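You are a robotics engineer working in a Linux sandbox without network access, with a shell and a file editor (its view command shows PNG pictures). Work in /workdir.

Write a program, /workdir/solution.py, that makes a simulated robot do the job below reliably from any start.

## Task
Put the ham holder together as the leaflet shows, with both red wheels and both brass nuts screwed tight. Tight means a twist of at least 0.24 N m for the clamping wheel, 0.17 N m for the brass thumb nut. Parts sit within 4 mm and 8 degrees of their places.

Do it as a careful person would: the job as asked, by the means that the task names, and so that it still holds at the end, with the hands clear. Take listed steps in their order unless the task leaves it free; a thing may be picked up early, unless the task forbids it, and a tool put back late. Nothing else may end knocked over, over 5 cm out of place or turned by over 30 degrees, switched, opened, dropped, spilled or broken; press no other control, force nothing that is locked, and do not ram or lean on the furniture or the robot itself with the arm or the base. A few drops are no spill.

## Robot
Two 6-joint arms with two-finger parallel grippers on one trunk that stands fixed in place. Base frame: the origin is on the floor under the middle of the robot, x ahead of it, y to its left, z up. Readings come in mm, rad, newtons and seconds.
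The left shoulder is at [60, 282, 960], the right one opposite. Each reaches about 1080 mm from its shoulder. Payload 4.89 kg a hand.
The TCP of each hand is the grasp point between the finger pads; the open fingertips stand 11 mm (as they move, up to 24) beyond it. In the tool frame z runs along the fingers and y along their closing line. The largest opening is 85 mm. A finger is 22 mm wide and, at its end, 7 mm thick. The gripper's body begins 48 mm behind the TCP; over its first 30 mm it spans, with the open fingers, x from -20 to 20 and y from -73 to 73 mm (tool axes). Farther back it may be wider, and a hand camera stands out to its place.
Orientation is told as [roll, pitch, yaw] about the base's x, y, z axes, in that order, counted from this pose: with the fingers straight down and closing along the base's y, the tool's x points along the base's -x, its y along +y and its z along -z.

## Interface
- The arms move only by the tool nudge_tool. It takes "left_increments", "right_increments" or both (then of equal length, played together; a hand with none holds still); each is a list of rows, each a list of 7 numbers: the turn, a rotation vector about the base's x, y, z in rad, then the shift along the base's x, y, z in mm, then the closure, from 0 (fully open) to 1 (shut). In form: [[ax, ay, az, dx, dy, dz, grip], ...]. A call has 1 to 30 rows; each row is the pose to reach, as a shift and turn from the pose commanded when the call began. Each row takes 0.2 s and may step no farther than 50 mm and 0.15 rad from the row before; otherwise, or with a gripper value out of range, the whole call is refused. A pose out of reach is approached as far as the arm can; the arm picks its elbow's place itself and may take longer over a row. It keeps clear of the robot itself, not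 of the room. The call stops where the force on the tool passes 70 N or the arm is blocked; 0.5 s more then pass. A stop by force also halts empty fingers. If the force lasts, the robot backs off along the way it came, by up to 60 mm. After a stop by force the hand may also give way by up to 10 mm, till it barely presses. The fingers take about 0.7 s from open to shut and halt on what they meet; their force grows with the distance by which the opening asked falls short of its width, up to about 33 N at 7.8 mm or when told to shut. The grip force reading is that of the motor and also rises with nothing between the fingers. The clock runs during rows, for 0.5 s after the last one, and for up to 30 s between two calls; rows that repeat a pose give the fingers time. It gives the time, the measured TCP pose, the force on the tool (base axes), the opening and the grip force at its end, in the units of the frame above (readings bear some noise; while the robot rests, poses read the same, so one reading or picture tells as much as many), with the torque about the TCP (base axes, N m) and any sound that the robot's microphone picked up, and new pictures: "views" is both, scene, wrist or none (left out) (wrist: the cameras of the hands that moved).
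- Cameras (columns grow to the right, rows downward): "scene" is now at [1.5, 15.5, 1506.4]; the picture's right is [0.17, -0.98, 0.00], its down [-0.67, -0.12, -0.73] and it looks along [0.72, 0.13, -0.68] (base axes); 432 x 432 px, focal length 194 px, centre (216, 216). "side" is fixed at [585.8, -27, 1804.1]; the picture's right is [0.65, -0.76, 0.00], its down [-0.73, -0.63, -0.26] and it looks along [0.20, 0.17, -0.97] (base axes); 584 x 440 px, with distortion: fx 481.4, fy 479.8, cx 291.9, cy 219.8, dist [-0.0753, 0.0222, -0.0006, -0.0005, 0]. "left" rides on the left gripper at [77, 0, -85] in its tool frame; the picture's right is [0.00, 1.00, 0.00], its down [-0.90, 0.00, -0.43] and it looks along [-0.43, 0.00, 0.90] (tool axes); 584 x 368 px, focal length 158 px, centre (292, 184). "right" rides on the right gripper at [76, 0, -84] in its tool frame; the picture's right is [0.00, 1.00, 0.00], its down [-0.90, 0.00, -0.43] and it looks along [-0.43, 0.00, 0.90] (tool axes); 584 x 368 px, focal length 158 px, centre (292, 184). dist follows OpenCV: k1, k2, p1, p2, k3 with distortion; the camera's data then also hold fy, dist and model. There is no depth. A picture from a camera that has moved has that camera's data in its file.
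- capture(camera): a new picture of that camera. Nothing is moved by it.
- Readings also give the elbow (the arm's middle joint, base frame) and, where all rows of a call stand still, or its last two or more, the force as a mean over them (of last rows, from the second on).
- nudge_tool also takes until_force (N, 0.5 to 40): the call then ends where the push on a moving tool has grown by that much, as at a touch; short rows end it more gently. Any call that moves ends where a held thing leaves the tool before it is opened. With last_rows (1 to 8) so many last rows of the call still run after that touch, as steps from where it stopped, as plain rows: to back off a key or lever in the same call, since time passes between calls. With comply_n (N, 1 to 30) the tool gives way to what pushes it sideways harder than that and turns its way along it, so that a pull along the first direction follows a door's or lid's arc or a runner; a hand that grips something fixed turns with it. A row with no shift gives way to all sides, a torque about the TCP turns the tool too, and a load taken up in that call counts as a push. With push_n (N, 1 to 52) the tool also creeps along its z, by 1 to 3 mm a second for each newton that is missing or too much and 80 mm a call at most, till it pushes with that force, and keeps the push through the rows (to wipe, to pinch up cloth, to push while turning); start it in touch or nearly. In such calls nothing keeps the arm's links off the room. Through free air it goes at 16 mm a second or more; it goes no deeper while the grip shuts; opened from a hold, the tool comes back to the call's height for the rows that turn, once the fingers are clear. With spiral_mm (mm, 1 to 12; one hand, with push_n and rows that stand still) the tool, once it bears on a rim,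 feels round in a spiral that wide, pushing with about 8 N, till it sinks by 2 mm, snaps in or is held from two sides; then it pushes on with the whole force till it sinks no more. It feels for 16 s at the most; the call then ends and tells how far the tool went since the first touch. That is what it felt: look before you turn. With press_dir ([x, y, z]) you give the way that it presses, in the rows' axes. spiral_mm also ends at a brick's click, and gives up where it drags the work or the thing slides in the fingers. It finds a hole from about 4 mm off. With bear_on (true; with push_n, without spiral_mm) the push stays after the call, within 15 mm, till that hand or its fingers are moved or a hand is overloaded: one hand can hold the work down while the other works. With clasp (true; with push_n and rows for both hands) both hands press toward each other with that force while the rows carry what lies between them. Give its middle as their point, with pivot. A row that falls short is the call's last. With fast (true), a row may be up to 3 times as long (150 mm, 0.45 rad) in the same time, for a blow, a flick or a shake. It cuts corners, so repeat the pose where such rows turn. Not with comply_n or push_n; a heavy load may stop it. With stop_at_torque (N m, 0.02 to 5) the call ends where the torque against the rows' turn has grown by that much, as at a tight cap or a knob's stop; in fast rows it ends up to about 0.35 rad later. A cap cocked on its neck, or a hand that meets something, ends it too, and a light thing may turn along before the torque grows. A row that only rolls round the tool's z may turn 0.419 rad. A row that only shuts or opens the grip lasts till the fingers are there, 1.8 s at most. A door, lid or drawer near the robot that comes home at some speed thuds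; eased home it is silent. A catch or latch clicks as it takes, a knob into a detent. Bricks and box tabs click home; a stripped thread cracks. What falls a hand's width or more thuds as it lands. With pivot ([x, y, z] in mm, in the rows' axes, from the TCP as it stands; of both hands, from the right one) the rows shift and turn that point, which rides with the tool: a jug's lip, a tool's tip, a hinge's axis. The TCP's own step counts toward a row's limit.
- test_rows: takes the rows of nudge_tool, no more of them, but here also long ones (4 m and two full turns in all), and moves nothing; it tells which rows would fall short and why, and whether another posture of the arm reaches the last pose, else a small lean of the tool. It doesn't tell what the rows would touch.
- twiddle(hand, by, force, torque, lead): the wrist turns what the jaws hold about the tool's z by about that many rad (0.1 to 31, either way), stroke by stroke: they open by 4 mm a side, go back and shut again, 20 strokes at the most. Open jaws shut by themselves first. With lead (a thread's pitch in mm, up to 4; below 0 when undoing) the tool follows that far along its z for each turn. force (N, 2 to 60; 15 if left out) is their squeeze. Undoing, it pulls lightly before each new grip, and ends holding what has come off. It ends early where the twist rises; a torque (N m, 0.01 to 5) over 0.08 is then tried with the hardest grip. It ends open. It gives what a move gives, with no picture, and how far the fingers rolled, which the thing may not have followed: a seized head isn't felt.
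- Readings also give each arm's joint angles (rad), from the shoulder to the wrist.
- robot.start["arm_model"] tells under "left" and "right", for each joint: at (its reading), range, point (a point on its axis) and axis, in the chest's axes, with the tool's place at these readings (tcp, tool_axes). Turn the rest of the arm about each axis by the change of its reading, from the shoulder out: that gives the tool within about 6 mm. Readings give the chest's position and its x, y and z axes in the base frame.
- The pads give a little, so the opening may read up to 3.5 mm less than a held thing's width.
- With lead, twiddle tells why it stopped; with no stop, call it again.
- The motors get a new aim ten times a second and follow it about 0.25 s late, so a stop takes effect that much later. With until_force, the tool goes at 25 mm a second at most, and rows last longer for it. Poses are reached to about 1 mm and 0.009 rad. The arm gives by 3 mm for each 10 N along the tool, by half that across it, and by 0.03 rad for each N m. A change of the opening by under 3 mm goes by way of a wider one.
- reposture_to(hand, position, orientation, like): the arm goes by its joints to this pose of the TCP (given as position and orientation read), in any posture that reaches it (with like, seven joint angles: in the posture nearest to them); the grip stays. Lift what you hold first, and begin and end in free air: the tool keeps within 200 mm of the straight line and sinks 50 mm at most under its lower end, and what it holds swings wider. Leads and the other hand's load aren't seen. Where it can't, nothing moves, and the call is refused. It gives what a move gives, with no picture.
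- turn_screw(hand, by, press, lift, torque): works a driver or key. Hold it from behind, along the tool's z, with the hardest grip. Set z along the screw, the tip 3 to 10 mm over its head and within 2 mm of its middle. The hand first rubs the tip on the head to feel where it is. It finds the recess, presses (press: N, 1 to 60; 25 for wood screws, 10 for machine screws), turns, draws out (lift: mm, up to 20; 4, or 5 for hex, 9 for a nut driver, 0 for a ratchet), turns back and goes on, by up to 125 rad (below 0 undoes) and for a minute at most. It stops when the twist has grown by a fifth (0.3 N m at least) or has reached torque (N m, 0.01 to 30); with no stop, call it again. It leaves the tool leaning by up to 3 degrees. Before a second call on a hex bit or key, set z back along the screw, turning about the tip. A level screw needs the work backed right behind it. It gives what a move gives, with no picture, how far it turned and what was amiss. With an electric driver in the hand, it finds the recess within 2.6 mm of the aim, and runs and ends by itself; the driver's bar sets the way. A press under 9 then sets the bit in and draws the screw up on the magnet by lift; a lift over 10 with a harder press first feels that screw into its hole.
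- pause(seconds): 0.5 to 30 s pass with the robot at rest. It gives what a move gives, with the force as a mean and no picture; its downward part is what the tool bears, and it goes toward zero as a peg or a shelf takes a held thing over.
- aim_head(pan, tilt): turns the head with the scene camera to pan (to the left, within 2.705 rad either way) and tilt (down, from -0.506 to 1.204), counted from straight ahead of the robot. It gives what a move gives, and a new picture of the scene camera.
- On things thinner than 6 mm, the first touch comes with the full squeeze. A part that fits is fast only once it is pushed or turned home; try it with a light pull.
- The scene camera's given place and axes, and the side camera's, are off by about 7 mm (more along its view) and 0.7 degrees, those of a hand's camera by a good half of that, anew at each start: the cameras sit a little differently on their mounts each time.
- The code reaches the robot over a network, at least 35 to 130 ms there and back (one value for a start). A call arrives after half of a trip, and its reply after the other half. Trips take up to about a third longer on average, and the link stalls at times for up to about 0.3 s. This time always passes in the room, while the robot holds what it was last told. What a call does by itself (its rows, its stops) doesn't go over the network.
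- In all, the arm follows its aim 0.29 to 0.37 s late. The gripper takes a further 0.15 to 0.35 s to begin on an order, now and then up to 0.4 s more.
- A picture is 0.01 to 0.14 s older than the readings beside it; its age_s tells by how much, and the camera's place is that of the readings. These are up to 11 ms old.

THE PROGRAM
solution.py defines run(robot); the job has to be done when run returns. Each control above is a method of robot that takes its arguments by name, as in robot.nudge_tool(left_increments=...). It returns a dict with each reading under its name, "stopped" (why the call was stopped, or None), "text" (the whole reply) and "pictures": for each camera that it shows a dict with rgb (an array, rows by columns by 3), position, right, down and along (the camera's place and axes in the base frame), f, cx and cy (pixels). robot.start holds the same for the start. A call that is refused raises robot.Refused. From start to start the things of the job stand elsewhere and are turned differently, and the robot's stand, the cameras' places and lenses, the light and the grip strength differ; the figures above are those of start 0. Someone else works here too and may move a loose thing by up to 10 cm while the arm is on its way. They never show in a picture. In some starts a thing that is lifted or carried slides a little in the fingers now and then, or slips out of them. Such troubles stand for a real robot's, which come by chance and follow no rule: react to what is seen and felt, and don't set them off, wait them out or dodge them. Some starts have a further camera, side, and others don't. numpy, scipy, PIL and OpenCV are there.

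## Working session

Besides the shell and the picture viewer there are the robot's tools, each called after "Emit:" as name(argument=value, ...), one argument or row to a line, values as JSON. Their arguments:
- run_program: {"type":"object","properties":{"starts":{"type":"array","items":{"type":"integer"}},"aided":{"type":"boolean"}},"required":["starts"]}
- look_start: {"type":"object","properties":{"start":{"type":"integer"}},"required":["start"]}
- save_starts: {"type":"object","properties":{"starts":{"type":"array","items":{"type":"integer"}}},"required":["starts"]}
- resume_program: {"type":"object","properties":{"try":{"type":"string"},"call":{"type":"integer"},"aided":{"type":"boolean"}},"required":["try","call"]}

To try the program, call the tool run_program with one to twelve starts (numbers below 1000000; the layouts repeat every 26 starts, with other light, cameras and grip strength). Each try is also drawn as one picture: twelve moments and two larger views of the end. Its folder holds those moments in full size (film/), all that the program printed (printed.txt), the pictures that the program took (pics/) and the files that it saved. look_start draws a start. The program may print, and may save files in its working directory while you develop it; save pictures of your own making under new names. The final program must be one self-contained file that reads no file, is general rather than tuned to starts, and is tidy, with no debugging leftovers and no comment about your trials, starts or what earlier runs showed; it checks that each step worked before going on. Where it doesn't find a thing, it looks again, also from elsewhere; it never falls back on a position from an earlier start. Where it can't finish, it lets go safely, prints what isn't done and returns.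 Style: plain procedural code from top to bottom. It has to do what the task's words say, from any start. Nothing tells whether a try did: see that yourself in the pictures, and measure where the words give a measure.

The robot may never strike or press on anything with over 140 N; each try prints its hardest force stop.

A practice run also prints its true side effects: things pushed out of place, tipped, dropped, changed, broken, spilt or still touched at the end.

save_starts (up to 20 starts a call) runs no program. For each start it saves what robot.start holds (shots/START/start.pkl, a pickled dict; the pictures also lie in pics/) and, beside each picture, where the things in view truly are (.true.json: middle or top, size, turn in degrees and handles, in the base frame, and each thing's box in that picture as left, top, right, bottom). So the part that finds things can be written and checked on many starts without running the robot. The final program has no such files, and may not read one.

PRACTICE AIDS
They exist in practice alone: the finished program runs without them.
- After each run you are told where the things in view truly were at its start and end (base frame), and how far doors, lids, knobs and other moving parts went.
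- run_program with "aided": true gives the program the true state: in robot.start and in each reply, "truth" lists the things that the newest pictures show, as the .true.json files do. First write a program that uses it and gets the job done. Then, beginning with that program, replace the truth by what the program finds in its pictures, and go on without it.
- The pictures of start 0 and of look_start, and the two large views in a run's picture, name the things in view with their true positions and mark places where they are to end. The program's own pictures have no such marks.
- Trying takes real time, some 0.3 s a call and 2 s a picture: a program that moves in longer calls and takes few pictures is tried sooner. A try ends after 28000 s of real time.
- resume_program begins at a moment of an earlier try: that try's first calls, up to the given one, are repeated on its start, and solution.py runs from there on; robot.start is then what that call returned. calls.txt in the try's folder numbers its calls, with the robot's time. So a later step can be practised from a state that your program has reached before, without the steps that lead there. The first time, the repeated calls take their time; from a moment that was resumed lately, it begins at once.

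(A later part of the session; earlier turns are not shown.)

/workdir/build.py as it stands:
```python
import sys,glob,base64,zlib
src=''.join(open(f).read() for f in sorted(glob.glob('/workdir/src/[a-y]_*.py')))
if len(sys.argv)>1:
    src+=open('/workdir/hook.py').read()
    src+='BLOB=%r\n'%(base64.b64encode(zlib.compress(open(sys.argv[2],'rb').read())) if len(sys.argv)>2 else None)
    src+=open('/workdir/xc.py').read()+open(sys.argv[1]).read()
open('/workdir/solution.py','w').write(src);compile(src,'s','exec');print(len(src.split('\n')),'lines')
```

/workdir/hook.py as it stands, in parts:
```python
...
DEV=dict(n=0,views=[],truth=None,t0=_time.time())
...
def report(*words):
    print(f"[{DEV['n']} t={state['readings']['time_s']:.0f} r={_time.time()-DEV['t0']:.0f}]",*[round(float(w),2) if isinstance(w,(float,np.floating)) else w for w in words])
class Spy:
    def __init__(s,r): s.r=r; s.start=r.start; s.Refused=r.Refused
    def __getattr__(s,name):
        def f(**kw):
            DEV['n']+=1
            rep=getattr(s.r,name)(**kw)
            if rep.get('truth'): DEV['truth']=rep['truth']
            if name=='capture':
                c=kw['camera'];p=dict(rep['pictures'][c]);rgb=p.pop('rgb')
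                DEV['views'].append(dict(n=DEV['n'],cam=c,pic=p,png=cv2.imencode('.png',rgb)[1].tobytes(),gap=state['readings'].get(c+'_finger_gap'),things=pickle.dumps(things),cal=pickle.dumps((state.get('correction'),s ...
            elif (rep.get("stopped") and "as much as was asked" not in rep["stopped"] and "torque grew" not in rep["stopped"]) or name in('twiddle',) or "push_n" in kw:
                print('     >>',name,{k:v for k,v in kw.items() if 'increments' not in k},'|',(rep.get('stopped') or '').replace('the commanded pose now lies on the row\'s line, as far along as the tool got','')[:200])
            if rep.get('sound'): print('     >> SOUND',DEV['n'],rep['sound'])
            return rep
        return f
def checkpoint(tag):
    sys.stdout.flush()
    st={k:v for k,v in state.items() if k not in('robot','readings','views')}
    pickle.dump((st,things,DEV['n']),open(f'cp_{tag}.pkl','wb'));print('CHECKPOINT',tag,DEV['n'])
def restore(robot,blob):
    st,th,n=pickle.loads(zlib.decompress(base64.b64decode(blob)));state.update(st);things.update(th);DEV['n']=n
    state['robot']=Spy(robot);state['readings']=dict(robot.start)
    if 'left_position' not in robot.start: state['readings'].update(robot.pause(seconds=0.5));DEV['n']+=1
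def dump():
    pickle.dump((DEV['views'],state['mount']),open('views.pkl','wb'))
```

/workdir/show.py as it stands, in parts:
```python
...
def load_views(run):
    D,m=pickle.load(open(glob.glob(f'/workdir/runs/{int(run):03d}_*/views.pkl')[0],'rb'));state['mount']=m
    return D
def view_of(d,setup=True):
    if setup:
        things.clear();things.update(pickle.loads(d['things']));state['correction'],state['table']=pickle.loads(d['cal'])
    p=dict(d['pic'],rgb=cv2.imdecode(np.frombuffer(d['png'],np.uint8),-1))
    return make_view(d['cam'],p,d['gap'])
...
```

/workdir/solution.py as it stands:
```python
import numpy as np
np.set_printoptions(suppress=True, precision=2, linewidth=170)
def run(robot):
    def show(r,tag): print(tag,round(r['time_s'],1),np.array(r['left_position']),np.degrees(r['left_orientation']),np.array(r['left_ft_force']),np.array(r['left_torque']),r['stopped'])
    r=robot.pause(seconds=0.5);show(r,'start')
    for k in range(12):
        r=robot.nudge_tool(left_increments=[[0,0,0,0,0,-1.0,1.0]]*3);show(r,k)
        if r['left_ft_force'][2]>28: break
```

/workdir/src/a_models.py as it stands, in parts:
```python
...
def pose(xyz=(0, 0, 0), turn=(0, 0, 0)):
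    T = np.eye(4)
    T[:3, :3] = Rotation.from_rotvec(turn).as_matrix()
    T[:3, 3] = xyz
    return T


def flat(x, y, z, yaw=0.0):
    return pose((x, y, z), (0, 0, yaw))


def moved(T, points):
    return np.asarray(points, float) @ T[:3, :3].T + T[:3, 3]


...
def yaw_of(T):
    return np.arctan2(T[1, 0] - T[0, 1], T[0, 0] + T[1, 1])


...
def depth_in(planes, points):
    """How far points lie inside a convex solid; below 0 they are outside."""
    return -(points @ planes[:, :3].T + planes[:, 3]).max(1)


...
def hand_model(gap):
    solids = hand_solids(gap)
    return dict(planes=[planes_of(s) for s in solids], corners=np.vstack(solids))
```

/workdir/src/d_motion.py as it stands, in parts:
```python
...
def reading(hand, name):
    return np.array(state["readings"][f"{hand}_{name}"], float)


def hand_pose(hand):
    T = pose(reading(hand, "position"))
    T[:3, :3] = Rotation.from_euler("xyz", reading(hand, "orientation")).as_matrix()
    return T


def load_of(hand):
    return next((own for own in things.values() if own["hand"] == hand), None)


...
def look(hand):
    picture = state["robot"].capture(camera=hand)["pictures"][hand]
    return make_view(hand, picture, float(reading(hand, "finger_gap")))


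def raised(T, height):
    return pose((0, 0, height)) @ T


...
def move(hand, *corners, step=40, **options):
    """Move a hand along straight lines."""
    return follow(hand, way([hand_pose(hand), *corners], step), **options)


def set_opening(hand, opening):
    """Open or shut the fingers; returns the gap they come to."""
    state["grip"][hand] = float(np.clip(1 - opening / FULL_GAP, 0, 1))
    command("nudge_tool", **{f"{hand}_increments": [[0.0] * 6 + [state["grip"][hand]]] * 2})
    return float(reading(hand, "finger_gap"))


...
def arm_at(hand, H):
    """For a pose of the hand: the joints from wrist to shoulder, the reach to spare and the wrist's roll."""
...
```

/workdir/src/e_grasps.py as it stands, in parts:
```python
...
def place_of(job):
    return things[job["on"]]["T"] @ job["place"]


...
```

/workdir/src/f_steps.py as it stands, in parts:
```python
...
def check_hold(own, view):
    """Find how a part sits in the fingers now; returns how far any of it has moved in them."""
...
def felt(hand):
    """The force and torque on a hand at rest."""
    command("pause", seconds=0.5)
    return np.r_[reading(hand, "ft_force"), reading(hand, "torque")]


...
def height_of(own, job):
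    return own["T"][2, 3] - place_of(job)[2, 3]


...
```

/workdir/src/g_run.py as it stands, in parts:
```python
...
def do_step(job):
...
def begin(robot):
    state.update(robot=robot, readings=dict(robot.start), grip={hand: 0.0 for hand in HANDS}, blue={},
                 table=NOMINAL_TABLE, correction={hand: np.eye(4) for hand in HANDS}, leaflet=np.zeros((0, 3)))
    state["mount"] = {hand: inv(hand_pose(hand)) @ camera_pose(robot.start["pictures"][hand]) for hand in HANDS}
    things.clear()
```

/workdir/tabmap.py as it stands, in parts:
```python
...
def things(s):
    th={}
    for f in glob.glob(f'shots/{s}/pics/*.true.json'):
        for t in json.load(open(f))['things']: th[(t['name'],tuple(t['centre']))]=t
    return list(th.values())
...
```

Emit:
resume_program(
  try="021_start0",
  call=331,
)

```text
start 0: the program ran to its end; ended at 543 s after 13 calls; force stops 0; side effects: none; picture: runs/022_start0/film.png
truly, at the start (base frame, mm): ham holder board middle [881.0, 204.0, 824.0], turned -94.0 degrees; fat dish middle [890.0, 521.0, 748.0], turned -98.0 degrees; ham cradle middle [718.0, 510.0, 763.0], turned -73.0 degrees; wooden post middle [943.0, -137.0, 795.0], turned -91.0 degrees; dowel middle [751.0, 284.0, 760.0], turned -101.0 degrees; cross arm middle [776.0, -176.0, 772.0], turned -56.0 degrees; hoof saddle middle [766.0, -50.0, 753.0], turned -87.0 degrees; clamp bar middle [709.0, 61.0, 750.0], turned 34.0 degrees; clamping wheel middle [685.0, 340.0, 750.0], turned -66.0 degrees; brass thumb nut middle [660.0, 232.0, 748.0], turned -105.0 degrees; clamping wheel middle [746.0, 342.0, 750.0], turned -97.0 degrees; brass thumb nut middle [703.0, 170.0, 748.0], turned -91.0 degrees; dowel holder middle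 [751.0, 284.0, 750.0], turned -101.0 degrees
truly, at the end (base frame, mm): ham holder board middle [863.0, 470.0, 824.0], turned -89.0 degrees; fat dish middle [861.0, 585.0, 772.0], turned -93.0 degrees; ham cradle middle [860.0, 585.0, 790.0], turned -89.0 degrees; wooden post middle [865.0, 330.0, 819.0], turned -89.0 degrees; dowel middle [751.0, 284.0, 760.0], turned -101.0 degrees; cross arm middle [702.0, -195.0, 772.0], turned -116.0 degrees; hoof saddle middle [766.0, -50.0, 753.0], turned -87.0 degrees; clamp bar middle [709.0, 61.0, 750.0], turned 34.0 degrees; clamping wheel middle [861.0, 585.0, 781.0], turned -69.0 degrees; brass thumb nut middle [660.0, 232.0, 748.0], turned -105.0 degrees; clamping wheel middle [746.0, 342.0, 750.0], turned -97.0 degrees; brass thumb nut middle [703.0, 170.0, 748.0], turned -91.0 degrees
start 526.8 [ 678.1 -147.8 1052.3] [-0.69  0.11 61.82] [-0.1  0.6  1.2] [0.02 0.03 0.02] None
0 528.1 [ 678.3 -148.  1051.5] [-0.69  0.11 61.82] [-0.4 -0.8  0. ] [0. 0. 0.] None
1 529.4 [ 678.1 -146.9 1050.6] [-0.69  0.11 61.82] [ 0.   0.5 -0.2] [-0.01  0.    0.  ] None
2 530.7 [ 678.2 -146.9 1049.7] [-0.69  0.11 61.82] [-0.2  0.   0.3] [-0.01  0.02 -0.01] None
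3 532.0 [ 678.1 -147.  1048.7] [-0.69  0.11 61.82] [0.3 0.1 0. ] [ 0.   -0.01  0.02] None
4 533.3 [ 678.2 -147.1 1046.8] [-0.69  0.11 61.82] [ 0.   0.7 -0.1] [ 0.05  0.   -0.02] None
5 534.6 [ 678.  -147.  1045.5] [-0.69  0.11 61.82] [-0.1  0.  -1.5] [-0.01 -0.02  0.01] None
6 536.0 [ 678.1 -147.2 1044.8] [-0.69  0.11 61.82] [-0.9 -0.5  0.5] [ 0.01 -0.02 -0.02] None
7 537.3 [ 678.1 -147.  1043.7] [-0.69  0.11 61.82] [ 0.4 -0.2  0. ] [0.01 0.01 0.01] None
8 538.6 [ 678.3 -148.  1042.8] [-0.69  0.11 61.82] [ 0.2 -0.5 -0.7] [ 0.   -0.03 -0.04] None
9 539.9 [ 678.5 -148.  1042. ] [-0.69  0.11 61.82] [-0.9 -0.2  0.8] [ 0.   -0.01 -0.01] None
10 541.2 [ 679.2 -146.9 1041.1] [-0.69  0.11 61.82] [ 0.2 -0.4 -0.1] [0.01 0.02 0.01] None
11 542.5 [ 678.1 -146.8 1039.9] [-0.69  0.11 61.82] [-1.  -0.1 -0.9] [-0.02  0.   -0.01] None
```

```bash
cd /workdir; ls runs/022_start0; paste <(sed -n '225,335p' runs/021_start0/calls.txt) <(sed -n '225,335p' runs/022_start0/calls.txt) | awk 'NR%3==0' | head -50; cat runs/021_start0/printed.txt | head -40
```

```text
calls.txt
film
film.png
printed.txt
solution.py
227 359.5 s nudge_tool	227 359.5 s nudge_tool
230 366.0 s nudge_tool	230 366.0 s nudge_tool
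233 367.0 s pause	233 367.0 s pause
236 376.8 s nudge_tool	236 376.8 s nudge_tool
239 381.0 s nudge_tool	239 381.0 s nudge_tool
242 385.6 s nudge_tool	242 385.6 s nudge_tool
245 388.8 s nudge_tool	245 388.7 s nudge_tool
248 391.9 s capture	248 391.8 s capture
251 400.5 s capture	251 400.4 s capture
254 405.1 s nudge_tool	254 405.0 s nudge_tool
257 411.9 s nudge_tool	257 411.6 s nudge_tool
260 414.2 s nudge_tool	260 413.9 s nudge_tool
263 418.1 s nudge_tool	263 417.8 s nudge_tool
266 423.5 s nudge_tool	266 421.0 s nudge_tool
269 429.8 s pause	269 424.4 s pause
272 436.5 s nudge_tool	272 428.2 s nudge_tool
275 439.6 s capture	275 431.3 s capture
278 446.5 s nudge_tool	278 438.2 s nudge_tool
281 451.0 s nudge_tool	281 442.8 s nudge_tool
284 455.3 s pause	284 447.0 s pause
287 457.4 s nudge_tool	287 449.1 s nudge_tool
290 478.7 s nudge_tool	290 464.8 s nudge_tool
293 481.0 s nudge_tool	293 467.1 s nudge_tool
296 484.3 s capture	296 470.0 s capture
299 493.3 s capture	299 478.1 s capture
302 497.8 s nudge_tool	302 482.6 s nudge_tool
305 503.3 s nudge_tool	305 488.1 s nudge_tool
308 506.3 s nudge_tool	308 491.1 s nudge_tool
311 509.2 s capture	311 494.0 s capture
314 519.4 s capture	314 503.3 s capture
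317 525.3 s nudge_tool	317 508.8 s nudge_tool
320 532.7 s pause	320 511.6 s pause
323 534.8 s nudge_tool	323 513.7 s nudge_tool
326 538.7 s nudge_tool	326 517.6 s nudge_tool
329 542.3 s nudge_tool	329 521.3 s nudge_tool
332 548.0 s nudge_tool	332 526.8 s pause
335 553.7 s nudge_tool	335 530.7 s nudge_tool
[231 t=362 r=0] post
[234 t=367 r=5]   assembly 0.85 [-0.87 -0.3  -0.  ] -0.01
[234 t=367 r=6]  shift right [ 943.69 -137.07] [862.  66.] [30.  0.]
[237 t=377 r=14]   seen 0.98 [-0.58  0.81  0.  ] 0.91
[237 t=377 r=14]   flipped 0.89
[240 t=383 r=19]   gap 40.0 32.8 [-0.7 -0.1 -0.4]
[241 t=383 r=20]   in fingers 0.97 [0.36 0.59 0.  ] 0.13
[243 t=386 r=24]   hold 0.95 [-0.36 -0.09] free 0.97 0.62 [-0.43 -0.03  0.69] 0.07 40.0
[248 t=392 r=30]   seen 0.94 [ 0.39 -0.58 -0.  ] 0.92
[248 t=392 r=30]   flipped 0.85
[251 t=400 r=37]   seen 0.95 [-0.13 -0.77 -0.  ] 0.87
[251 t=400 r=37]   flipped 0.76
[255 t=408 r=43]   gap 39.8 32.8 [0.2 0.  0. ]
[256 t=408 r=43]   in fingers 0.98 [-0.02  0.43 -0.  ] -0.25
[259 t=413 r=51]   hold 0.88 [-0.19 -0.31] free 0.88 1.44 [ 0.09 -0.31 -0.43] -0.48 39.8
[259 t=413 r=51]   assembly 0.95 [-0.05  0.07 -0.  ] -0.0
[262 t=416 r=55]   hover [ -0.44   0.49 147.51] [-0.12  0.05  0.05]
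[264 t=418 r=80]   hold 0.88 [0.14 0.03] free 0.89 1.47 [ 0.53  0.03 -0.52] -0.42 39.8
[264 t=418 r=80]   entered [  0.03   0.63 140.31] 0.15
[265 t=419 r=83]   push 140.31 [-0.1  -0.3   0.   -0.03  0.02  0.03]
[267 t=425 r=94]   push 90.51 [-0.3  -0.4   0.1   0.    0.01 -0.02]
[269 t=430 r=104]   push 41.12 [-0.4  -3.3   2.   -0.06  0.    0.04]
[271 t=434 r=109]   push 4.0 [-0.7   0.4   1.    0.    0.04  0.07]
[272 t=436 r=112]   bears [-0.28  0.83  0.2 ]
[275 t=440 r=115]   assembly 0.87 [-0.23  0.24 -0.  ] 0.03
[275 t=440 r=115]   placed 0.81 [ 0.16  0.35 -0.  ] -0.11
CHECKPOINT 4 275
[275 t=440 r=115] dowel
[277 t=445 r=122]   seen 0.8 [-0.11  0.57  0.  ] 0.82
[281 t=451 r=129]   gap 12.0 33.2 [-0.1 -0.1 -1. ]
[282 t=451 r=130]   in fingers 0.78 [-0.57  0.55 -0.  ] -0.0
[285 t=455 r=162]   hold 0.58 [ 0.84 -0.08] free 0.78 2.13 [ 1.24 -0.16 -1.1 ] -1.7 12.0
[285 t=455 r=162]   assembly 0.89 [ 0.13 -0.27 -0.  ] 0.04
[288 t=458 r=165]   hover [ 0.42  0.54 18.6 ] [-0.12  0.11  0.05]
[289 t=460 r=167]   blocked [ 0.42  0.22 14.1 ]
     >> nudge_tool {'push_n': 8, 'spiral_mm': 4, 'press_dir': [0, 0, -1]} | 
[291 t=479 r=204]   hold 0.69 [1.36 0.08] free 0.78 0.98 [0.71 0.11 0.76] -0.52 11.8
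[291 t=479 r=204]   entered [ 0.46  1.29 -2.1 ] 1.36
[292 t=480 r=205]   push -2.1 [ 0.6   0.3   7.7  -0.04  0.02  0.  ]
[293 t=481 r=207]   bears [ 0.26  1.29 -2.1 ]
```

```bash
cd /workdir; cat > x8.py <<'E'
def probe(own,job,free,limit):
    for k in range(40):
        command("nudge_tool",left_increments=[[0,0,0,0,0,-1.0,1.0]]*3)
        f=np.r_[reading("left","ft_force"),reading("left","torque")]-free
        report("  probe",(own["T"]-place_of(job))[:3,3],f)
        if f[2]>limit or height_of(own,job)<-1.5: break
    check_hold(own,look("left"))
_sd=slide_down
def slide_down(own,job,free):
    if own["kind"] in("dowel","arm"):
        if height_of(own,job)>20: move("left",raised(hand_pose("left"),18-height_of(own,job)),step=3,until_force=5)
        return probe(own,job,free,25)
    return _sd(own,job,free)
_cmd=command
def command(control,**a):
    if "spiral_mm" in a and load_of("left")["kind"]=="dowel": return
    r=_cmd(control,**a)
    return r
def run(robot):
    try:
        DEV['strip']=1
        restore(robot,BLOB)
        for k,job in enumerate(STEPS):
            if not things[job['name']]['fitted']:
                do_step(job);checkpoint(str(k+1))
    finally: dump()
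E
python3 build.py x8.py runs/014_start0/cp_3.pkl
```

```text
1551 lines
```

Emit:
resume_program(
  try="014_start0",
  call=231,
)

```text
start 0: the program crashed; ended at 686 s after 221 calls; force stops 0; side effects: none; picture: runs/023_start0/film.png
truly, at the start (base frame, mm): ham holder board middle [881.0, 204.0, 824.0], turned -94.0 degrees; fat dish middle [890.0, 521.0, 748.0], turned -98.0 degrees; ham cradle middle [718.0, 510.0, 763.0], turned -73.0 degrees; wooden post middle [943.0, -137.0, 795.0], turned -91.0 degrees; dowel middle [751.0, 284.0, 760.0], turned -101.0 degrees; cross arm middle [776.0, -176.0, 772.0], turned -56.0 degrees; hoof saddle middle [766.0, -50.0, 753.0], turned -87.0 degrees; clamp bar middle [709.0, 61.0, 750.0], turned 34.0 degrees; clamping wheel middle [685.0, 340.0, 750.0], turned -66.0 degrees; brass thumb nut middle [660.0, 232.0, 748.0], turned -105.0 degrees; clamping wheel middle [746.0, 342.0, 750.0], turned -97.0 degrees; brass thumb nut middle [703.0, 170.0, 748.0], turned -91.0 degrees; dowel holder middle [751.0, 284.0, 750.0], turned -101.0 degrees
truly, at the end (base frame, mm): ham holder board middle [864.0, 470.0, 824.0], turned -89.0 degrees; fat dish middle [861.0, 585.0, 772.0], turned -93.0 degrees; ham cradle middle [860.0, 585.0, 790.0], turned -89.0 degrees; wooden post middle [866.0, 331.0, 819.0], turned -88.0 degrees; dowel middle [865.0, 356.0, 874.0], turned -71.0 degrees; cross arm middle [865.0, 341.0, 906.0], turned -86.0 degrees; hoof saddle middle [766.0, -50.0, 753.0], turned -87.0 degrees; clamp bar middle [709.0, 61.0, 750.0], turned 34.0 degrees; clamping wheel middle [861.0, 585.0, 781.0], turned -69.0 degrees; brass thumb nut middle [660.0, 232.0, 748.0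], turned -105.0 degrees; clamping wheel middle [746.0, 342.0, 750.0], turned -97.0 degrees; brass thumb nut middle [703.0, 170.0, 748.0], turned -91.0 degrees; dowel holder middle [751.0, 284.0, 750.0], turned -101.0 degrees; leaflet middle [1141.0, 125.0, 873.0], turned -96.0 degrees
[0.58 0.02 0.1 ] [-0.3   0.3   7.2  -0.05  0.    0.05]
[370 t=576 r=229]   probe [ 0.58 -0.08  0.1 ] [-0.5   0.3   8.6  -0.02  0.04  0.02]
[371 t=577 r=231]   probe [ 0.58 -0.08  0.1 ] [-1.1   0.7   9.5  -0.03  0.08  0.06]
[372 t=578 r=233]   probe [ 0.58 -0.08  0.1 ] [-1.3  -0.3  12.2  -0.07  0.13  0.  ]
[373 t=580 r=235]   probe [ 0.58 -0.08  0.1 ] [-1.1   0.4  11.7  -0.04  0.09  0.02]
[374 t=581 r=237]   probe [ 0.67 -0.06  0.08] [ 1.2   0.8  15.1   0.02  0.15  0.02]
[375 t=582 r=239]   probe [ 0.67 -0.06  0.08] [-0.7   0.7  14.6   0.    0.12  0.03]
[376 t=584 r=242]   probe [ 0.57 -0.06 -0.02] [ 0.1   1.3  16.9  -0.01  0.12 -0.02]
[377 t=585 r=245]   probe [ 0.83 -0.16 -0.32] [-2.8  -2.2  19.4   0.04  0.12  0.02]
[378 t=586 r=247]   probe [ 0.74 -0.11 -1.75] [-4.5  -1.1  19.7   0.05  0.1  -0.01]
[379 t=586 r=248]   hold 0.62 [ 0.18 -0.04] free 0.87 1.82 [-0.12 -0.    0.89] -0.92 40.0
[379 t=586 r=248]   bears [ 0.78  0.07 -1.75]
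[382 t=590 r=252]   assembly 0.87 [ 0.09 -0.04 -0.  ] -0.02
[382 t=590 r=252]   placed 0.84 [ 0.88 -0.06 -0.  ] 0.29
CHECKPOINT 6 382
[382 t=590 r=252] wheel 2
[384 t=596 r=257]   seen 0.97 [-0.13  0.13  0.  ] 0.94
[390 t=602 r=265] wheel 2: the fingers met something
[396 t=609 r=270]  found 0.95 [746.95 342.33 738.83]
[396 t=609 r=270] wheel 2
[398 t=615 r=275]   seen 0.97 [-0.28 -0.08  0.  ] 0.94
[404 t=621 r=283] wheel 2: the fingers met something
[410 t=629 r=289]  found 0.97 [746.96 342.4  738.83]
[410 t=629 r=289] wheel 2
[412 t=634 r=295]   seen 0.97 [-0.54 -0.15  0.  ] 0.94
[418 t=640 r=306] wheel 2: the fingers met something
[424 t=648 r=313]  found 0.92 [746.87 342.42 738.83]
[424 t=648 r=313] wheel 2
[426 t=654 r=319]   seen 0.97 [-0.25  0.08  0.  ] 0.94
[432 t=660 r=328] wheel 2: the fingers met something
[438 t=667 r=334]  found 0.94 [747.17 342.43 738.83]
[438 t=667 r=334] wheel 2
[440 t=673 r=340]   seen 0.96 [-0.58 -0.05  0.  ] 0.94
[446 t=679 r=349] wheel 2: the fingers met something
[452 t=686 r=356]  found 0.94 [746.79 342.35 738.83]
Traceback (most recent call last):
  File "solution.py", line 1549, in run
    do_step(job);checkpoint(str(k+1))
    ~~~~~~~^^^^^
  File "solution.py", line 1472, in do_step
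    raise Trouble("it failed again and again")
<run_path>.Trouble: it failed again and again
```

```bash
cd /workdir; sed -n '18,200p' runs/023_start0/printed.txt | grep -v "seen\|flipped\|gap" | cut -c1-170 | head -90; python3 show.py 23 379 382 384 full
```

```text
[262 t=415 r=49]   hold 0.87 [0.3  0.12] free 0.93 1.34 [ 0.66  0.12 -0.55] -0.36 40.0
[262 t=415 r=49]   entered [  0.63   0.89 140.48] 0.34
[263 t=416 r=50]   push 140.48 [-0.3  -0.7   0.6   0.01  0.01 -0.01]
[265 t=421 r=54]   push 90.98 [ 0.5  -0.8   0.5   0.    0.01  0.01]
[267 t=427 r=59]   push 41.78 [-0.4  -0.1   0.2   0.    0.05 -0.01]
[269 t=431 r=65]   push 3.98 [ 0.1  -0.9  -0.1  -0.03  0.02  0.  ]
[270 t=433 r=68]   bears [ 0.14  0.28 -0.01]
[273 t=436 r=71]   assembly 0.85 [ 0.75  0.11 -0.  ] 0.09
[273 t=436 r=71]   placed 0.83 [-0.42 -0.05 -0.  ] -0.2
CHECKPOINT 4 273
[273 t=436 r=71] dowel
[279 t=446 r=78]   in fingers 0.77 [-0.13  0.1  -0.  ] -0.0
[282 t=450 r=83]   hold 0.61 [ 0.2  -0.01] free 0.82 2.35 [ 0.36 -0.02 -1.22] -2.29 11.9
[282 t=450 r=83]   assembly 0.89 [-0.07  0.02 -0.  ] 0.11
[287 t=455 r=87]   hover [-0.53 -0.06 18.57] [-0.34 -0.23  0.1 ]
[289 t=457 r=90]   hold 0.73 [ 0.54 -0.  ] free 0.74 1.45 [1.33 0.03 0.23] 2.82 11.9
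[289 t=457 r=90]   entered [ 0.85 -0.05 13.27] 0.54
[290 t=459 r=91]   probe [ 1.35 -0.15 12.57] [ 1.3   0.9  -1.3  -0.01 -0.08  0.03]
[291 t=460 r=93]   probe [ 1.24 -0.38 11.97] [ 1.6   2.2   0.8   0.1  -0.11 -0.01]
[292 t=461 r=95]   probe [ 1.14 -0.46 10.87] [ 1.5   0.6  -0.4   0.06 -0.14  0.01]
[293 t=463 r=96]   probe [ 1.25 -0.37  9.97] [ 0.8   0.4   0.    0.05 -0.08  0.  ]
[294 t=464 r=98]   probe [ 1.31 -0.47  8.97] [0.   1.7  0.1  0.   0.   0.01]
[295 t=465 r=100]   probe [ 1.41 -0.37  7.97] [-0.8   1.3   0.    0.   -0.06  0.02]
[296 t=467 r=102]   probe [ 1.21 -0.37  6.47] [ 0.4  -0.2   0.4   0.01 -0.06  0.01]
[297 t=468 r=103]   probe [ 1.21 -0.37  6.47] [ 0.8  -0.1  -0.3  -0.02 -0.06  0.02]
[298 t=469 r=105]   probe [ 1.14 -0.46  5.97] [ 3.2   1.4   0.8   0.01 -0.15 -0.05]
[299 t=470 r=106]   probe [ 1.03 -0.36  4.87] [ 2.3   1.1   1.    0.   -0.18  0.02]
[300 t=472 r=108]   probe [ 1.25 -0.37  2.57] [ 0.    0.9   0.3  -0.02 -0.07 -0.02]
[301 t=473 r=110]   probe [ 1.26 -0.27  1.76] [ 0.2   0.6   0.1  -0.01 -0.06  0.01]
[302 t=474 r=112]   probe [ 1.04 -0.26  1.27] [ 2.   -0.2  -0.5   0.04 -0.15  0.02]
[303 t=476 r=113]   probe [ 1.05 -0.47  0.27] [ 0.6   0.    0.    0.01 -0.06 -0.02]
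[304 t=477 r=115]   probe [ 1.35 -0.37 -0.83] [ 0.3   0.6   1.8   0.03 -0.06  0.04]
[305 t=478 r=116]   probe [ 1.45 -0.37 -0.83] [ 0.   -0.1   3.7   0.01  0.    0.01]
[306 t=480 r=118]   probe [ 1.45 -0.37 -0.83] [-0.1   1.5   4.1   0.03 -0.03  0.02]
[307 t=481 r=120]   probe [ 1.33 -0.36 -0.83] [ 1.4   1.3   5.    0.06 -0.11 -0.03]
[308 t=482 r=121]   probe [ 1.44 -0.36 -0.93] [ 0.6   0.5   7.4   0.01 -0.01 -0.04]
[309 t=484 r=123]   probe [ 1.34 -0.25 -0.93] [-0.2  -1.1   8.9  -0.03 -0.03  0.  ]
[310 t=485 r=124]   probe [ 1.54 -0.26 -1.03] [-1.1  -0.2  11.1   0.02  0.01  0.  ]
[311 t=486 r=126]   probe [ 1.74 -0.36 -1.03] [-1.    0.5  12.4   0.01  0.02  0.03]
[312 t=488 r=127]   probe [ 1.43 -0.46 -1.83] [ 0.7   1.3  13.2   0.05 -0.02  0.02]
[313 t=488 r=128]   hold 0.58 [1.01 0.  ] free 0.58 1.03 [0.12 0.01 0.71] -1.53 11.9
[313 t=488 r=128]   bears [ 2.44 -0.44 -1.83]
[316 t=491 r=132]   assembly 0.89 [-0.15 -0.19 -0.  ] 0.08
[316 t=491 r=132]   placed 0.68 [-1.26 -0.59 -0.  ] -0.0
CHECKPOINT 5 316
[316 t=491 r=132] arm
[316 t=491 r=133]  shift right [ 781.96 -184.67] [ 700. -204.] [0. 0.]
[324 t=506 r=143]   in fingers 0.96 [ 0.63 -0.01 -0.  ] 0.08
[326 t=509 r=146]   hold 0.91 [-0.77  0.34] free 0.91 0.86 [-0.66  0.45 -0.25] -0.5 39.8
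[339 t=533 r=163]   in fingers 0.98 [ 0.06 -0.19 -0.  ] -0.04
[342 t=540 r=172]   hold 0.89 [-0.36 -0.3 ] free 0.87 0.98 [-0.23 -0.25 -0.75] -0.17 40.0
[342 t=540 r=172]   assembly 0.85 [ 0.05  0.11 -0.  ] -0.0
[345 t=543 r=175]   hover [-0.26 -0.16 36.92] [0.28 0.12 0.03]
[347 t=545 r=177]   hold 0.85 [0.2  0.11] free 0.88 1.32 [ 0.34  0.14 -0.9 ] -0.34 40.0
[347 t=545 r=177]   entered [ 0.33 -0.06 31.22] 0.28
[349 t=548 r=180]   probe [-0.37 -0.16 16.82] [ 0.7  -0.1  -0.7   0.05  0.03  0.07]
[350 t=550 r=181]   probe [-0.07 -0.06 15.42] [ 0.6  -0.9  -1.2   0.    0.01  0.06]
[351 t=551 r=183]   probe [ 0.63  0.14 15.02] [-0.1  -0.4   0.    0.02  0.03  0.  ]
[352 t=552 r=186]   probe [ 0.63  0.34 13.52] [ 0.3   0.6  -1.6   0.02  0.01  0.03]
[353 t=554 r=188]   probe [ 0.63  0.44 13.12] [ 0.4   0.3  -0.8   0.    0.07  0.04]
[354 t=555 r=191]   probe [ 0.58 -0.36 11.32] [ 0.6   0.7  -0.7   0.05  0.03  0.  ]
[355 t=556 r=193]   probe [ 0.63 -0.36 10.22] [-0.2  -0.6  -1.2   0.02  0.02  0.02]
[356 t=557 r=195]   probe [ 0.63 -0.36 10.22] [ 0.3   0.1  -0.6   0.03  0.02  0.01]
[357 t=559 r=198]   probe [0.43 0.54 8.52] [ 0.4  -0.6   0.1   0.04  0.01  0.04]
[358 t=560 r=200]   probe [0.43 0.54 8.02] [ 0.    0.1  -1.2   0.02  0.02  0.05]
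[359 t=561 r=202]   probe [0.53 0.64 6.72] [ 0.4  -0.1  -0.7   0.01  0.01  0.05]
[360 t=563 r=205]   probe [ 0.43 -0.16  5.92] [ 0.    0.   -1.1   0.05  0.    0.03]
[361 t=564 r=207]   probe [ 0.63 -0.16  4.42] [ 0.4  -0.5  -0.9   0.02  0.02  0.03]
[362 t=565 r=209]   probe [ 0.63 -0.16  3.92] [0.5  0.1  0.1  0.   0.02 0.06]
[363 t=567 r=212]   probe [ 0.73 -0.06  2.52] [ 0.4   0.1  -1.1   0.01  0.01  0.04]
[364 t=568 r=215]   probe [0.43 0.34 1.02] [-0.2  -0.1  -1.2   0.04  0.03  0.  ]
[365 t=569 r=217]   probe [0.43 0.34 0.52] [-0.2  -0.4  -0.8   0.02 -0.01  0.05]
[366 t=570 r=219]   probe [ 0.53 -0.01  0.45] [ 0.5  -0.4  -0.4   0.01  0.01  0.04]
[367 t=572 r=221]   probe [0.58 0.02 0.1 ] [ 0.7   0.5   2.2  -0.01 -0.04  0.06]
[368 t=573 r=224]   probe [0.58 0.02 0.1 ] [-0.7   0.2   5.5  -0.06 -0.02  0.05]
[369 t=574 r=226]   probe [0.58 0.02 0.1 ] [-0.3   0.3   7.2  -0.05  0.    0.05]
[370 t=576 r=229]   probe [ 0.58 -0.08  0.1 ] [-0.5   0.3   8.6  -0.02  0.04  0.02]
[371 t=577 r=231]   probe [ 0.58 -0.08  0.1 ] [-1.1   0.7   9.5  -0.03  0.08  0.06]
[372 t=578 r=233]   probe [ 0.58 -0.08  0.1 ] [-1.3  -0.3  12.2  -0.07  0.13  0.  ]
[373 t=580 r=235]   probe [ 0.58 -0.08  0.1 ] [-1.1   0.4  11.7  -0.04  0.09  0.02]
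[374 t=581 r=237]   probe [ 0.67 -0.06  0.08] [ 1.2   0.8  15.1   0.02  0.15  0.02]
[375 t=582 r=239]   probe [ 0.67 -0.06  0.08] [-0.7   0.7  14.6   0.    0.12  0.03]
[376 t=584 r=242]   probe [ 0.57 -0.06 -0.02] [ 0.1   1.3  16.9  -0.01  0.12 -0.02]
[377 t=585 r=245]   probe [ 0.83 -0.16 -0.32] [-2.8  -2.2  19.4   0.04  0.12  0.02]
[378 t=586 r=247]   probe [ 0.74 -0.11 -1.75] [-4.5  -1.1  19.7   0.05  0.1  -0.01]
[379 t=586 r=248]   hold 0.62 [ 0.18 -0.04] free 0.87 1.82 [-0.12 -0.    0.89] -0.92 40.0
[379 t=586 r=248]   bears [ 0.78  0.07 -1.75]
[382 t=590 r=252]   assembly 0.87 [ 0.09 -0.04 -0.  ] -0.02
[382 t=590 r=252]   placed 0.84 [ 0.88 -0.06 -0.  ] 0.29
CHECKPOINT 6 382
[234, 237, 240, 242, 247, 250, 254, 257, 262, 273, 275, 279, 282, 289, 313, 316, 319, 324, 326, 331, 334, 339, 342, 347, 379, 382, 384, 393, 396, 398, 407, 410, 412, 421, 424, 426, 435, 438, 440, 449, 452]
```

View /workdir/v/a.png

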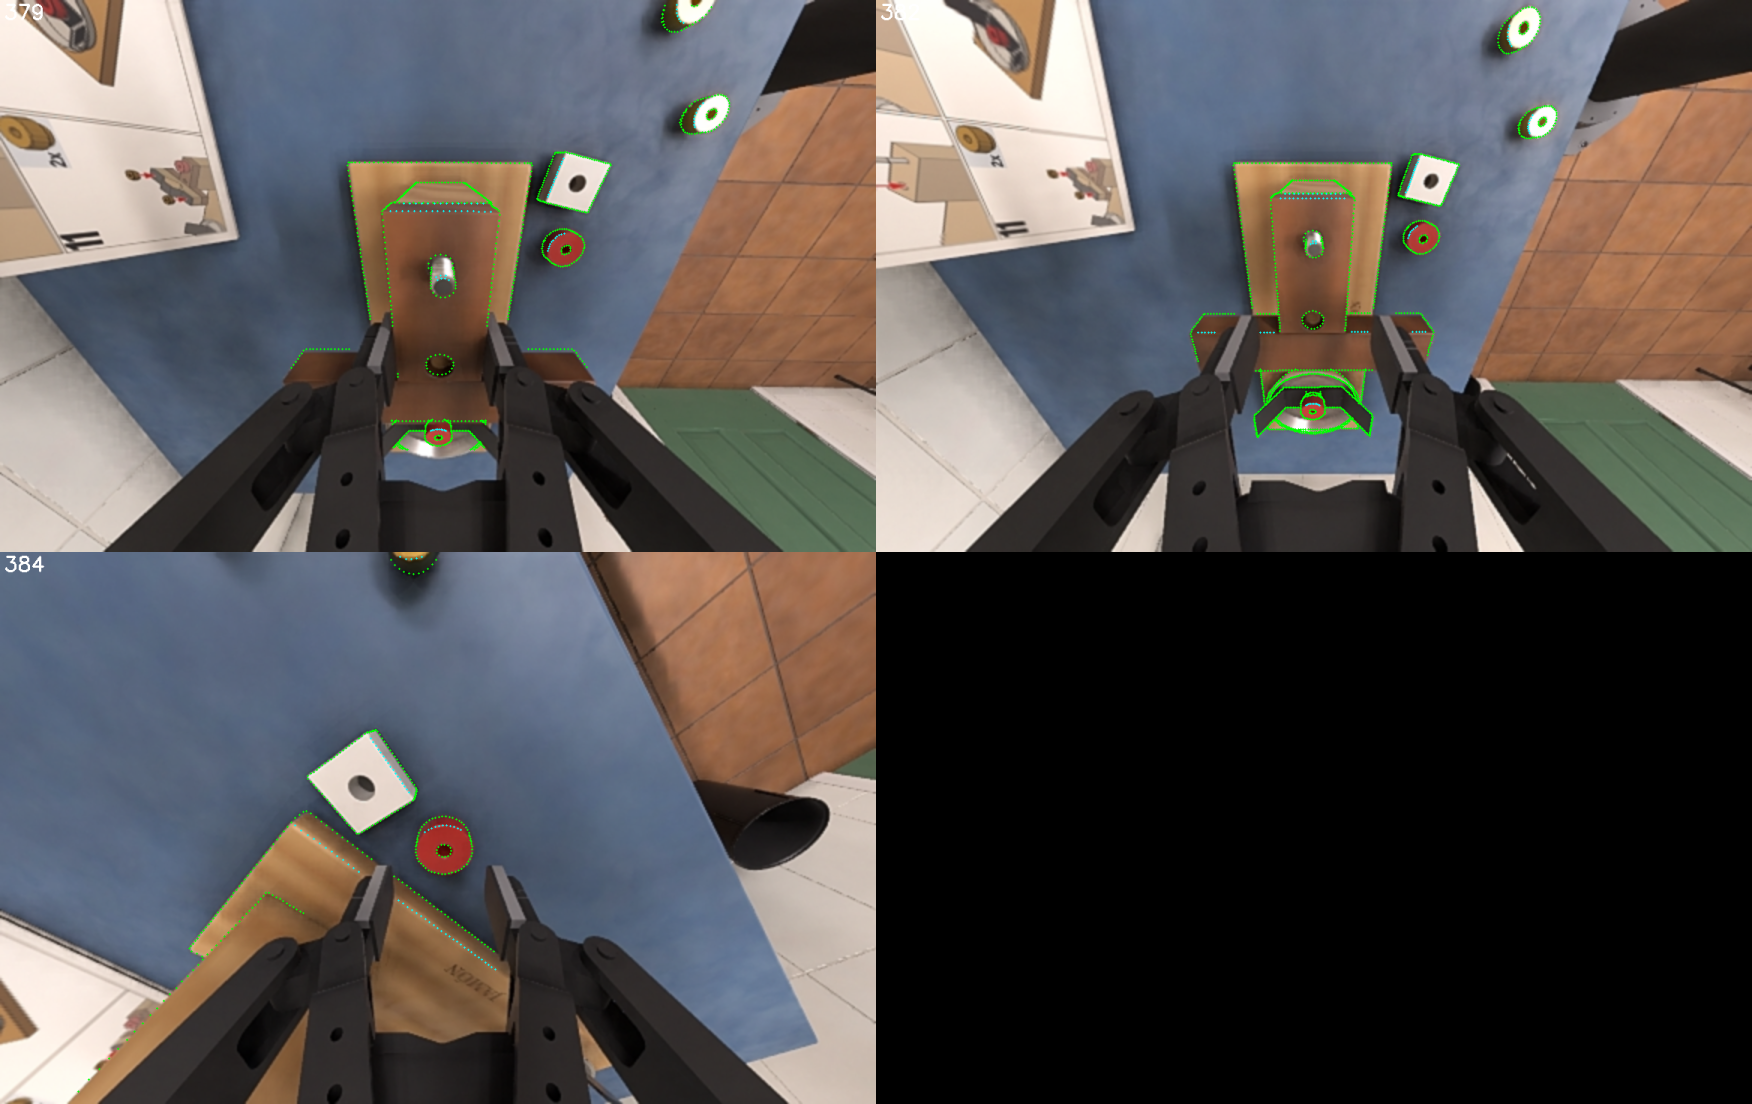

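```bash
cd /workdir; ls runs/023_start0/film; sed -n '383,392p' runs/023_start0/calls.txt; python3 - <<'E'
exec(open('show.py').read().split("if __name__")[0])
D=load_views(23)
for d in D:
    if d['n']==384:
        v=view_of(d);H=v['pose'];print(H, np.degrees(yaw_of(H)))
        state['leaflet']=np.zeros((0,3))
        for dz in (0,10,20,30,35):
            G=raised(H,-dz)
            for n in('arm','post','board','holder'):
                c=moved(things[n]['T'],SHAPES[things[n]['kind']]['cloud'])
                loc=moved(inv(G),c);m=hand_model(48)
                dd=np.array([-depth_in(p,loc) for p in m['planes']]);i,j=np.unravel_index(dd.argmin(),dd.shape)
                print(dz,n,round(dd.min(),1),'solid',i,loc[j].round(1))
        print(arm_at('left',raised(H,-35)))
E
```

```text
00_362s.png
01_384s.png
02_405s.png
03_449s.png
04_473s.png
05_499s.png
06_526s.png
07_554s.png
08_584s.png
09_648s.png
10_685s.png
11_686s.png
383 595.7 s nudge_tool
384 595.8 s capture
385 596.8 s nudge_tool
386 597.8 s nudge_tool
387 598.7 s nudge_tool
388 599.6 s nudge_tool
389 600.5 s nudge_tool
390 601.6 s nudge_tool
391 603.8 s nudge_tool
392 604.8 s pause
[[  0.69  -0.72  -0.01 750.18]
 [  0.72   0.69  -0.01 341.33]
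 [  0.01  -0.01   1.   805.2 ]
 [  0.     0.     0.     1.  ]] 46.28722854979002
0 arm 7.1 solid 7 [ 45.  -16.2  66.9]
0 post 30.7 solid 5 [ 50.6 -85.7  22.3]
0 board 21.6 solid 3 [ 17.2 -44.9 -42.9]
0 holder 24.6 solid 3 [-35.4 -14.4 -46. ]
10 arm 7.2 solid 7 [ 45.1 -16.2  76.9]
10 post 30.6 solid 5 [ 50.4 -85.6   3. ]
10 board 12.9 solid 3 [ 18.8 -40.8 -33.7]
10 holder 14.8 solid 3 [-25.2 -28.8 -36.2]
20 arm 7.4 solid 7 [ 45.3 -16.3  86.9]
20 post 30.6 solid 5 [ 50.6 -85.6  13. ]
20 board 11.1 solid 3 [ 19.  -40.9 -23.7]
20 holder 9.8 solid 3 [-18.6 -38.5 -29.9]
30 arm 7.5 solid 7 [ 45.4 -16.3  96.9]
30 post 30.7 solid 5 [ 50.7 -85.7  23. ]
30 board 10.0 solid 3 [ 17.9 -40.4 -26.3]
30 holder 9.2 solid 3 [-16.3 -41.9 -17.2]
35 arm 7.6 solid 7 [ 45.5 -16.3 101.9]
35 post 30.6 solid 5 [ 50.6 -85.4   4.4]
35 board 10.1 solid 3 [ 18.  -40.4 -21.3]
35 holder 9.1 solid 3 [-16.3 -41.9 -12.2]
([array([ 746.83,  339.78, 1012.17]), array([ 647.14,  332.06, 1010.74]), array([ 636.87,  464.66, 1010.74]), array([ 60., 420., 960.])], np.float64(236.18047134392634), np.float64(0.7305616384117117))
```

View /workdir/runs/023_start0/film.png

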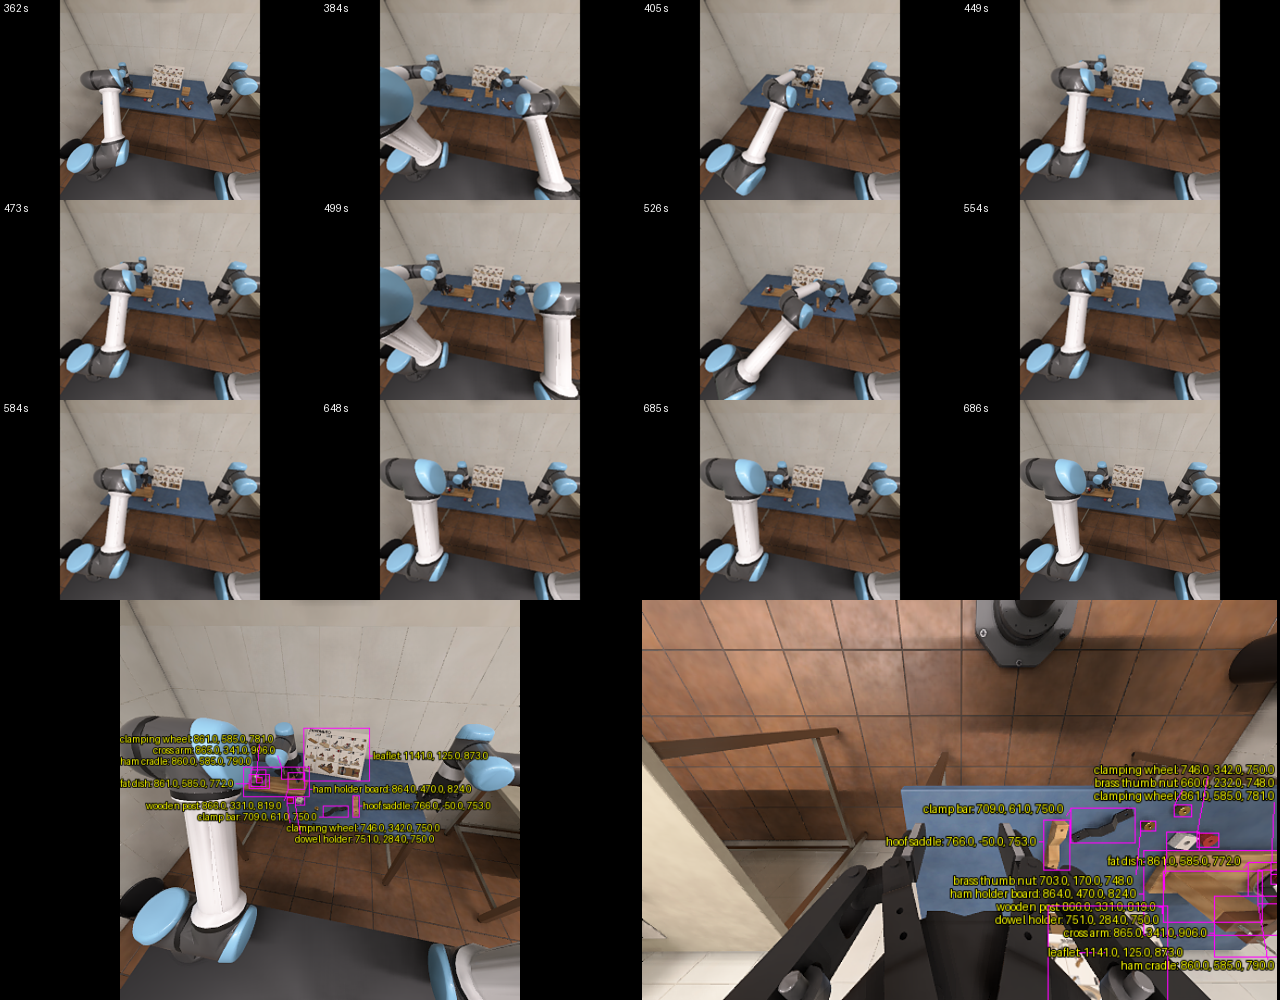

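```bash
cd /workdir; python3 - <<'E'
s=open('hook.py').read()
s=s.replace("""            if rep.get('truth'): DEV['truth']=rep['truth']
""","""            if rep.get('truth'): DEV['truth']=rep['truth']
            if name!='capture':
                h='right' if 'right_increments' in kw else 'left';rows=kw.get(h+'_increments',[[0]*7])
                LOG.write(f"{DEV['n']} {rep['time_s']:.1f} {name[:5]} {h[0]} n={len(rows)} {np.array(rows[-1])} {({k:v for k,v in kw.items() if 'increments' not in k})} -> {np.array(rep[h+'_position'])} {np.degrees(rep[h+'_orientation'])} F{np.array(rep[h+'_ft_force'])} T{np.array(rep[h+'_torque'])} gap {rep[h+'_finger_gap']} {rep[h+'_grip_force']} {(rep.get('stopped') or '')[:70]}\\n");LOG.flush()
""").replace("class Spy:","LOG=open('calls.log','w') if 'robot_link' in sys.argv[0] or 'solution' in sys.argv[0] else None\nclass Spy:")
open('hook.py','w').write(s)
E
cat > x9.py <<'E'
def run(robot):
    begin(Spy(robot))
    rod=np.array([869.6,39.4])
    move("right",flat(540,-300,1050))
    set_opening("left",10)
    for yaw in (0,-0.35,-0.8,-1.57):
        for h in (70,85,100,118):
            z=909-h
            move("left",flat(rod[0]-75,rod[1],max(z,hand_pose("left")[2,3]),yaw),flat(rod[0]-75,rod[1],z,yaw))
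            s=move("left",flat(rod[0]-22,rod[1],z,yaw),step=2.0,until_force=1.8)
            H=hand_pose("left");print(yaw,h,bool(s),moved(inv(H),[*rod,909]),"radius",round(rod[0]-H[0,3]-4,1))
            move("left",flat(rod[0]-75,rod[1],z,yaw))
E
python3 build.py x9.py
```

```text
1541 lines
```

Emit:
run_program(
  starts=[0],
  aided=true,
)

```text
start 0: the program ran to its end; ended at 103 s after 50 calls; force stops 0; side effects: none; picture: runs/024_start0/film.png
truly, at the start (base frame, mm): ham holder board middle [881.0, 204.0, 824.0], turned -94.0 degrees; fat dish middle [890.0, 521.0, 748.0], turned -98.0 degrees; ham cradle middle [718.0, 510.0, 763.0], turned -73.0 degrees; wooden post middle [943.0, -137.0, 795.0], turned -91.0 degrees; dowel middle [751.0, 284.0, 760.0], turned -101.0 degrees; cross arm middle [776.0, -176.0, 772.0], turned -56.0 degrees; hoof saddle middle [766.0, -50.0, 753.0], turned -87.0 degrees; clamp bar middle [709.0, 61.0, 750.0], turned 34.0 degrees; clamping wheel middle [685.0, 340.0, 750.0], turned -66.0 degrees; brass thumb nut middle [660.0, 232.0, 748.0], turned -105.0 degrees; clamping wheel middle [746.0, 342.0, 750.0], turned -97.0 degrees; brass thumb nut middle [703.0, 170.0, 748.0], turned -91.0 degrees; dowel holder middle [751.0, 284.0, 750.0], turned -101.0 degrees
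truly, at the end (base frame, mm): ham holder board middle [886.0, 202.0, 824.0], turned -93.0 degrees; fat dish middle [890.0, 521.0, 748.0], turned -98.0 degrees; ham cradle middle [718.0, 510.0, 763.0], turned -73.0 degrees; wooden post middle [943.0, -137.0, 795.0], turned -91.0 degrees; dowel middle [751.0, 284.0, 760.0], turned -101.0 degrees; cross arm middle [776.0, -176.0, 772.0], turned -56.0 degrees; hoof saddle middle [766.0, -50.0, 753.0], turned -87.0 degrees; clamp bar middle [709.0, 61.0, 750.0], turned 34.0 degrees; clamping wheel middle [685.0, 340.0, 750.0], turned -66.0 degrees; brass thumb nut middle [660.0, 232.0, 748.0], turned -105.0 degrees; clamping wheel middle [746.0, 342.0, 750.0], turned -97.0 degrees; brass thumb nut middle [703.0, 170.0, 748.0], turned -91.0 degrees; dowel holder middle [751.0, 284.0, 750.0], turned -101.0 degrees; leaflet middle [1141.0, 125.0, 873.0], turned -96.0 degrees
0 70 False [22.4 -1.2 70.5] radius 18.4
0 85 True [58.27 -0.9  85.38] radius 54.1
0 100 True [ 57.9    0.5  100.01] radius 54.6
0 118 True [ 57.85   0.   118.07] radius 54.2
-0.35 70 True [23.12  8.01 69.01] radius 20.2
-0.35 85 True [54.45 19.52 85.47] radius 53.8
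-0.35 100 True [54.97 19.1  99.05] radius 54.1
-0.35 118 True [ 54.31  18.78 119.07] radius 53.4
-0.8 70 True [20.77 20.8  70.36] radius 25.3
-0.8 85 True [19.46 21.03 84.92] radius 24.7
-0.8 100 True [ 18.9   20.13 100.  ] radius 23.6
-0.8 118 True [ 26.11  25.45 118.32] radius 32.2
-1.57 70 True [-0.63 62.2  68.3 ] radius 58.2
-1.57 85 True [ 0.08 62.13 85.62] radius 58.3
-1.57 100 True [-0.07 61.2  99.92] radius 57.4
-1.57 118 True [  0.09  60.62 117.08] radius 55.8
```

```bash
cd /workdir; cat > x9.py <<'E'
def run(robot):
    begin(Spy(robot))
    move("left",flat(600,200,1000,0))
    set_opening("left",30)
    move("right",flat(560,-120,1100), pose((600,-20,1110),(1.3,0,0))@flat(0,0,0,np.pi/2))
    for yaw in (0,1.57,-0.8):
        move("left",flat(600,200,1000,yaw))
        felt("left");look("right");print(hand_pose("left"))
    dump()
E
python3 build.py x9.py
```

```text
1538 lines
```

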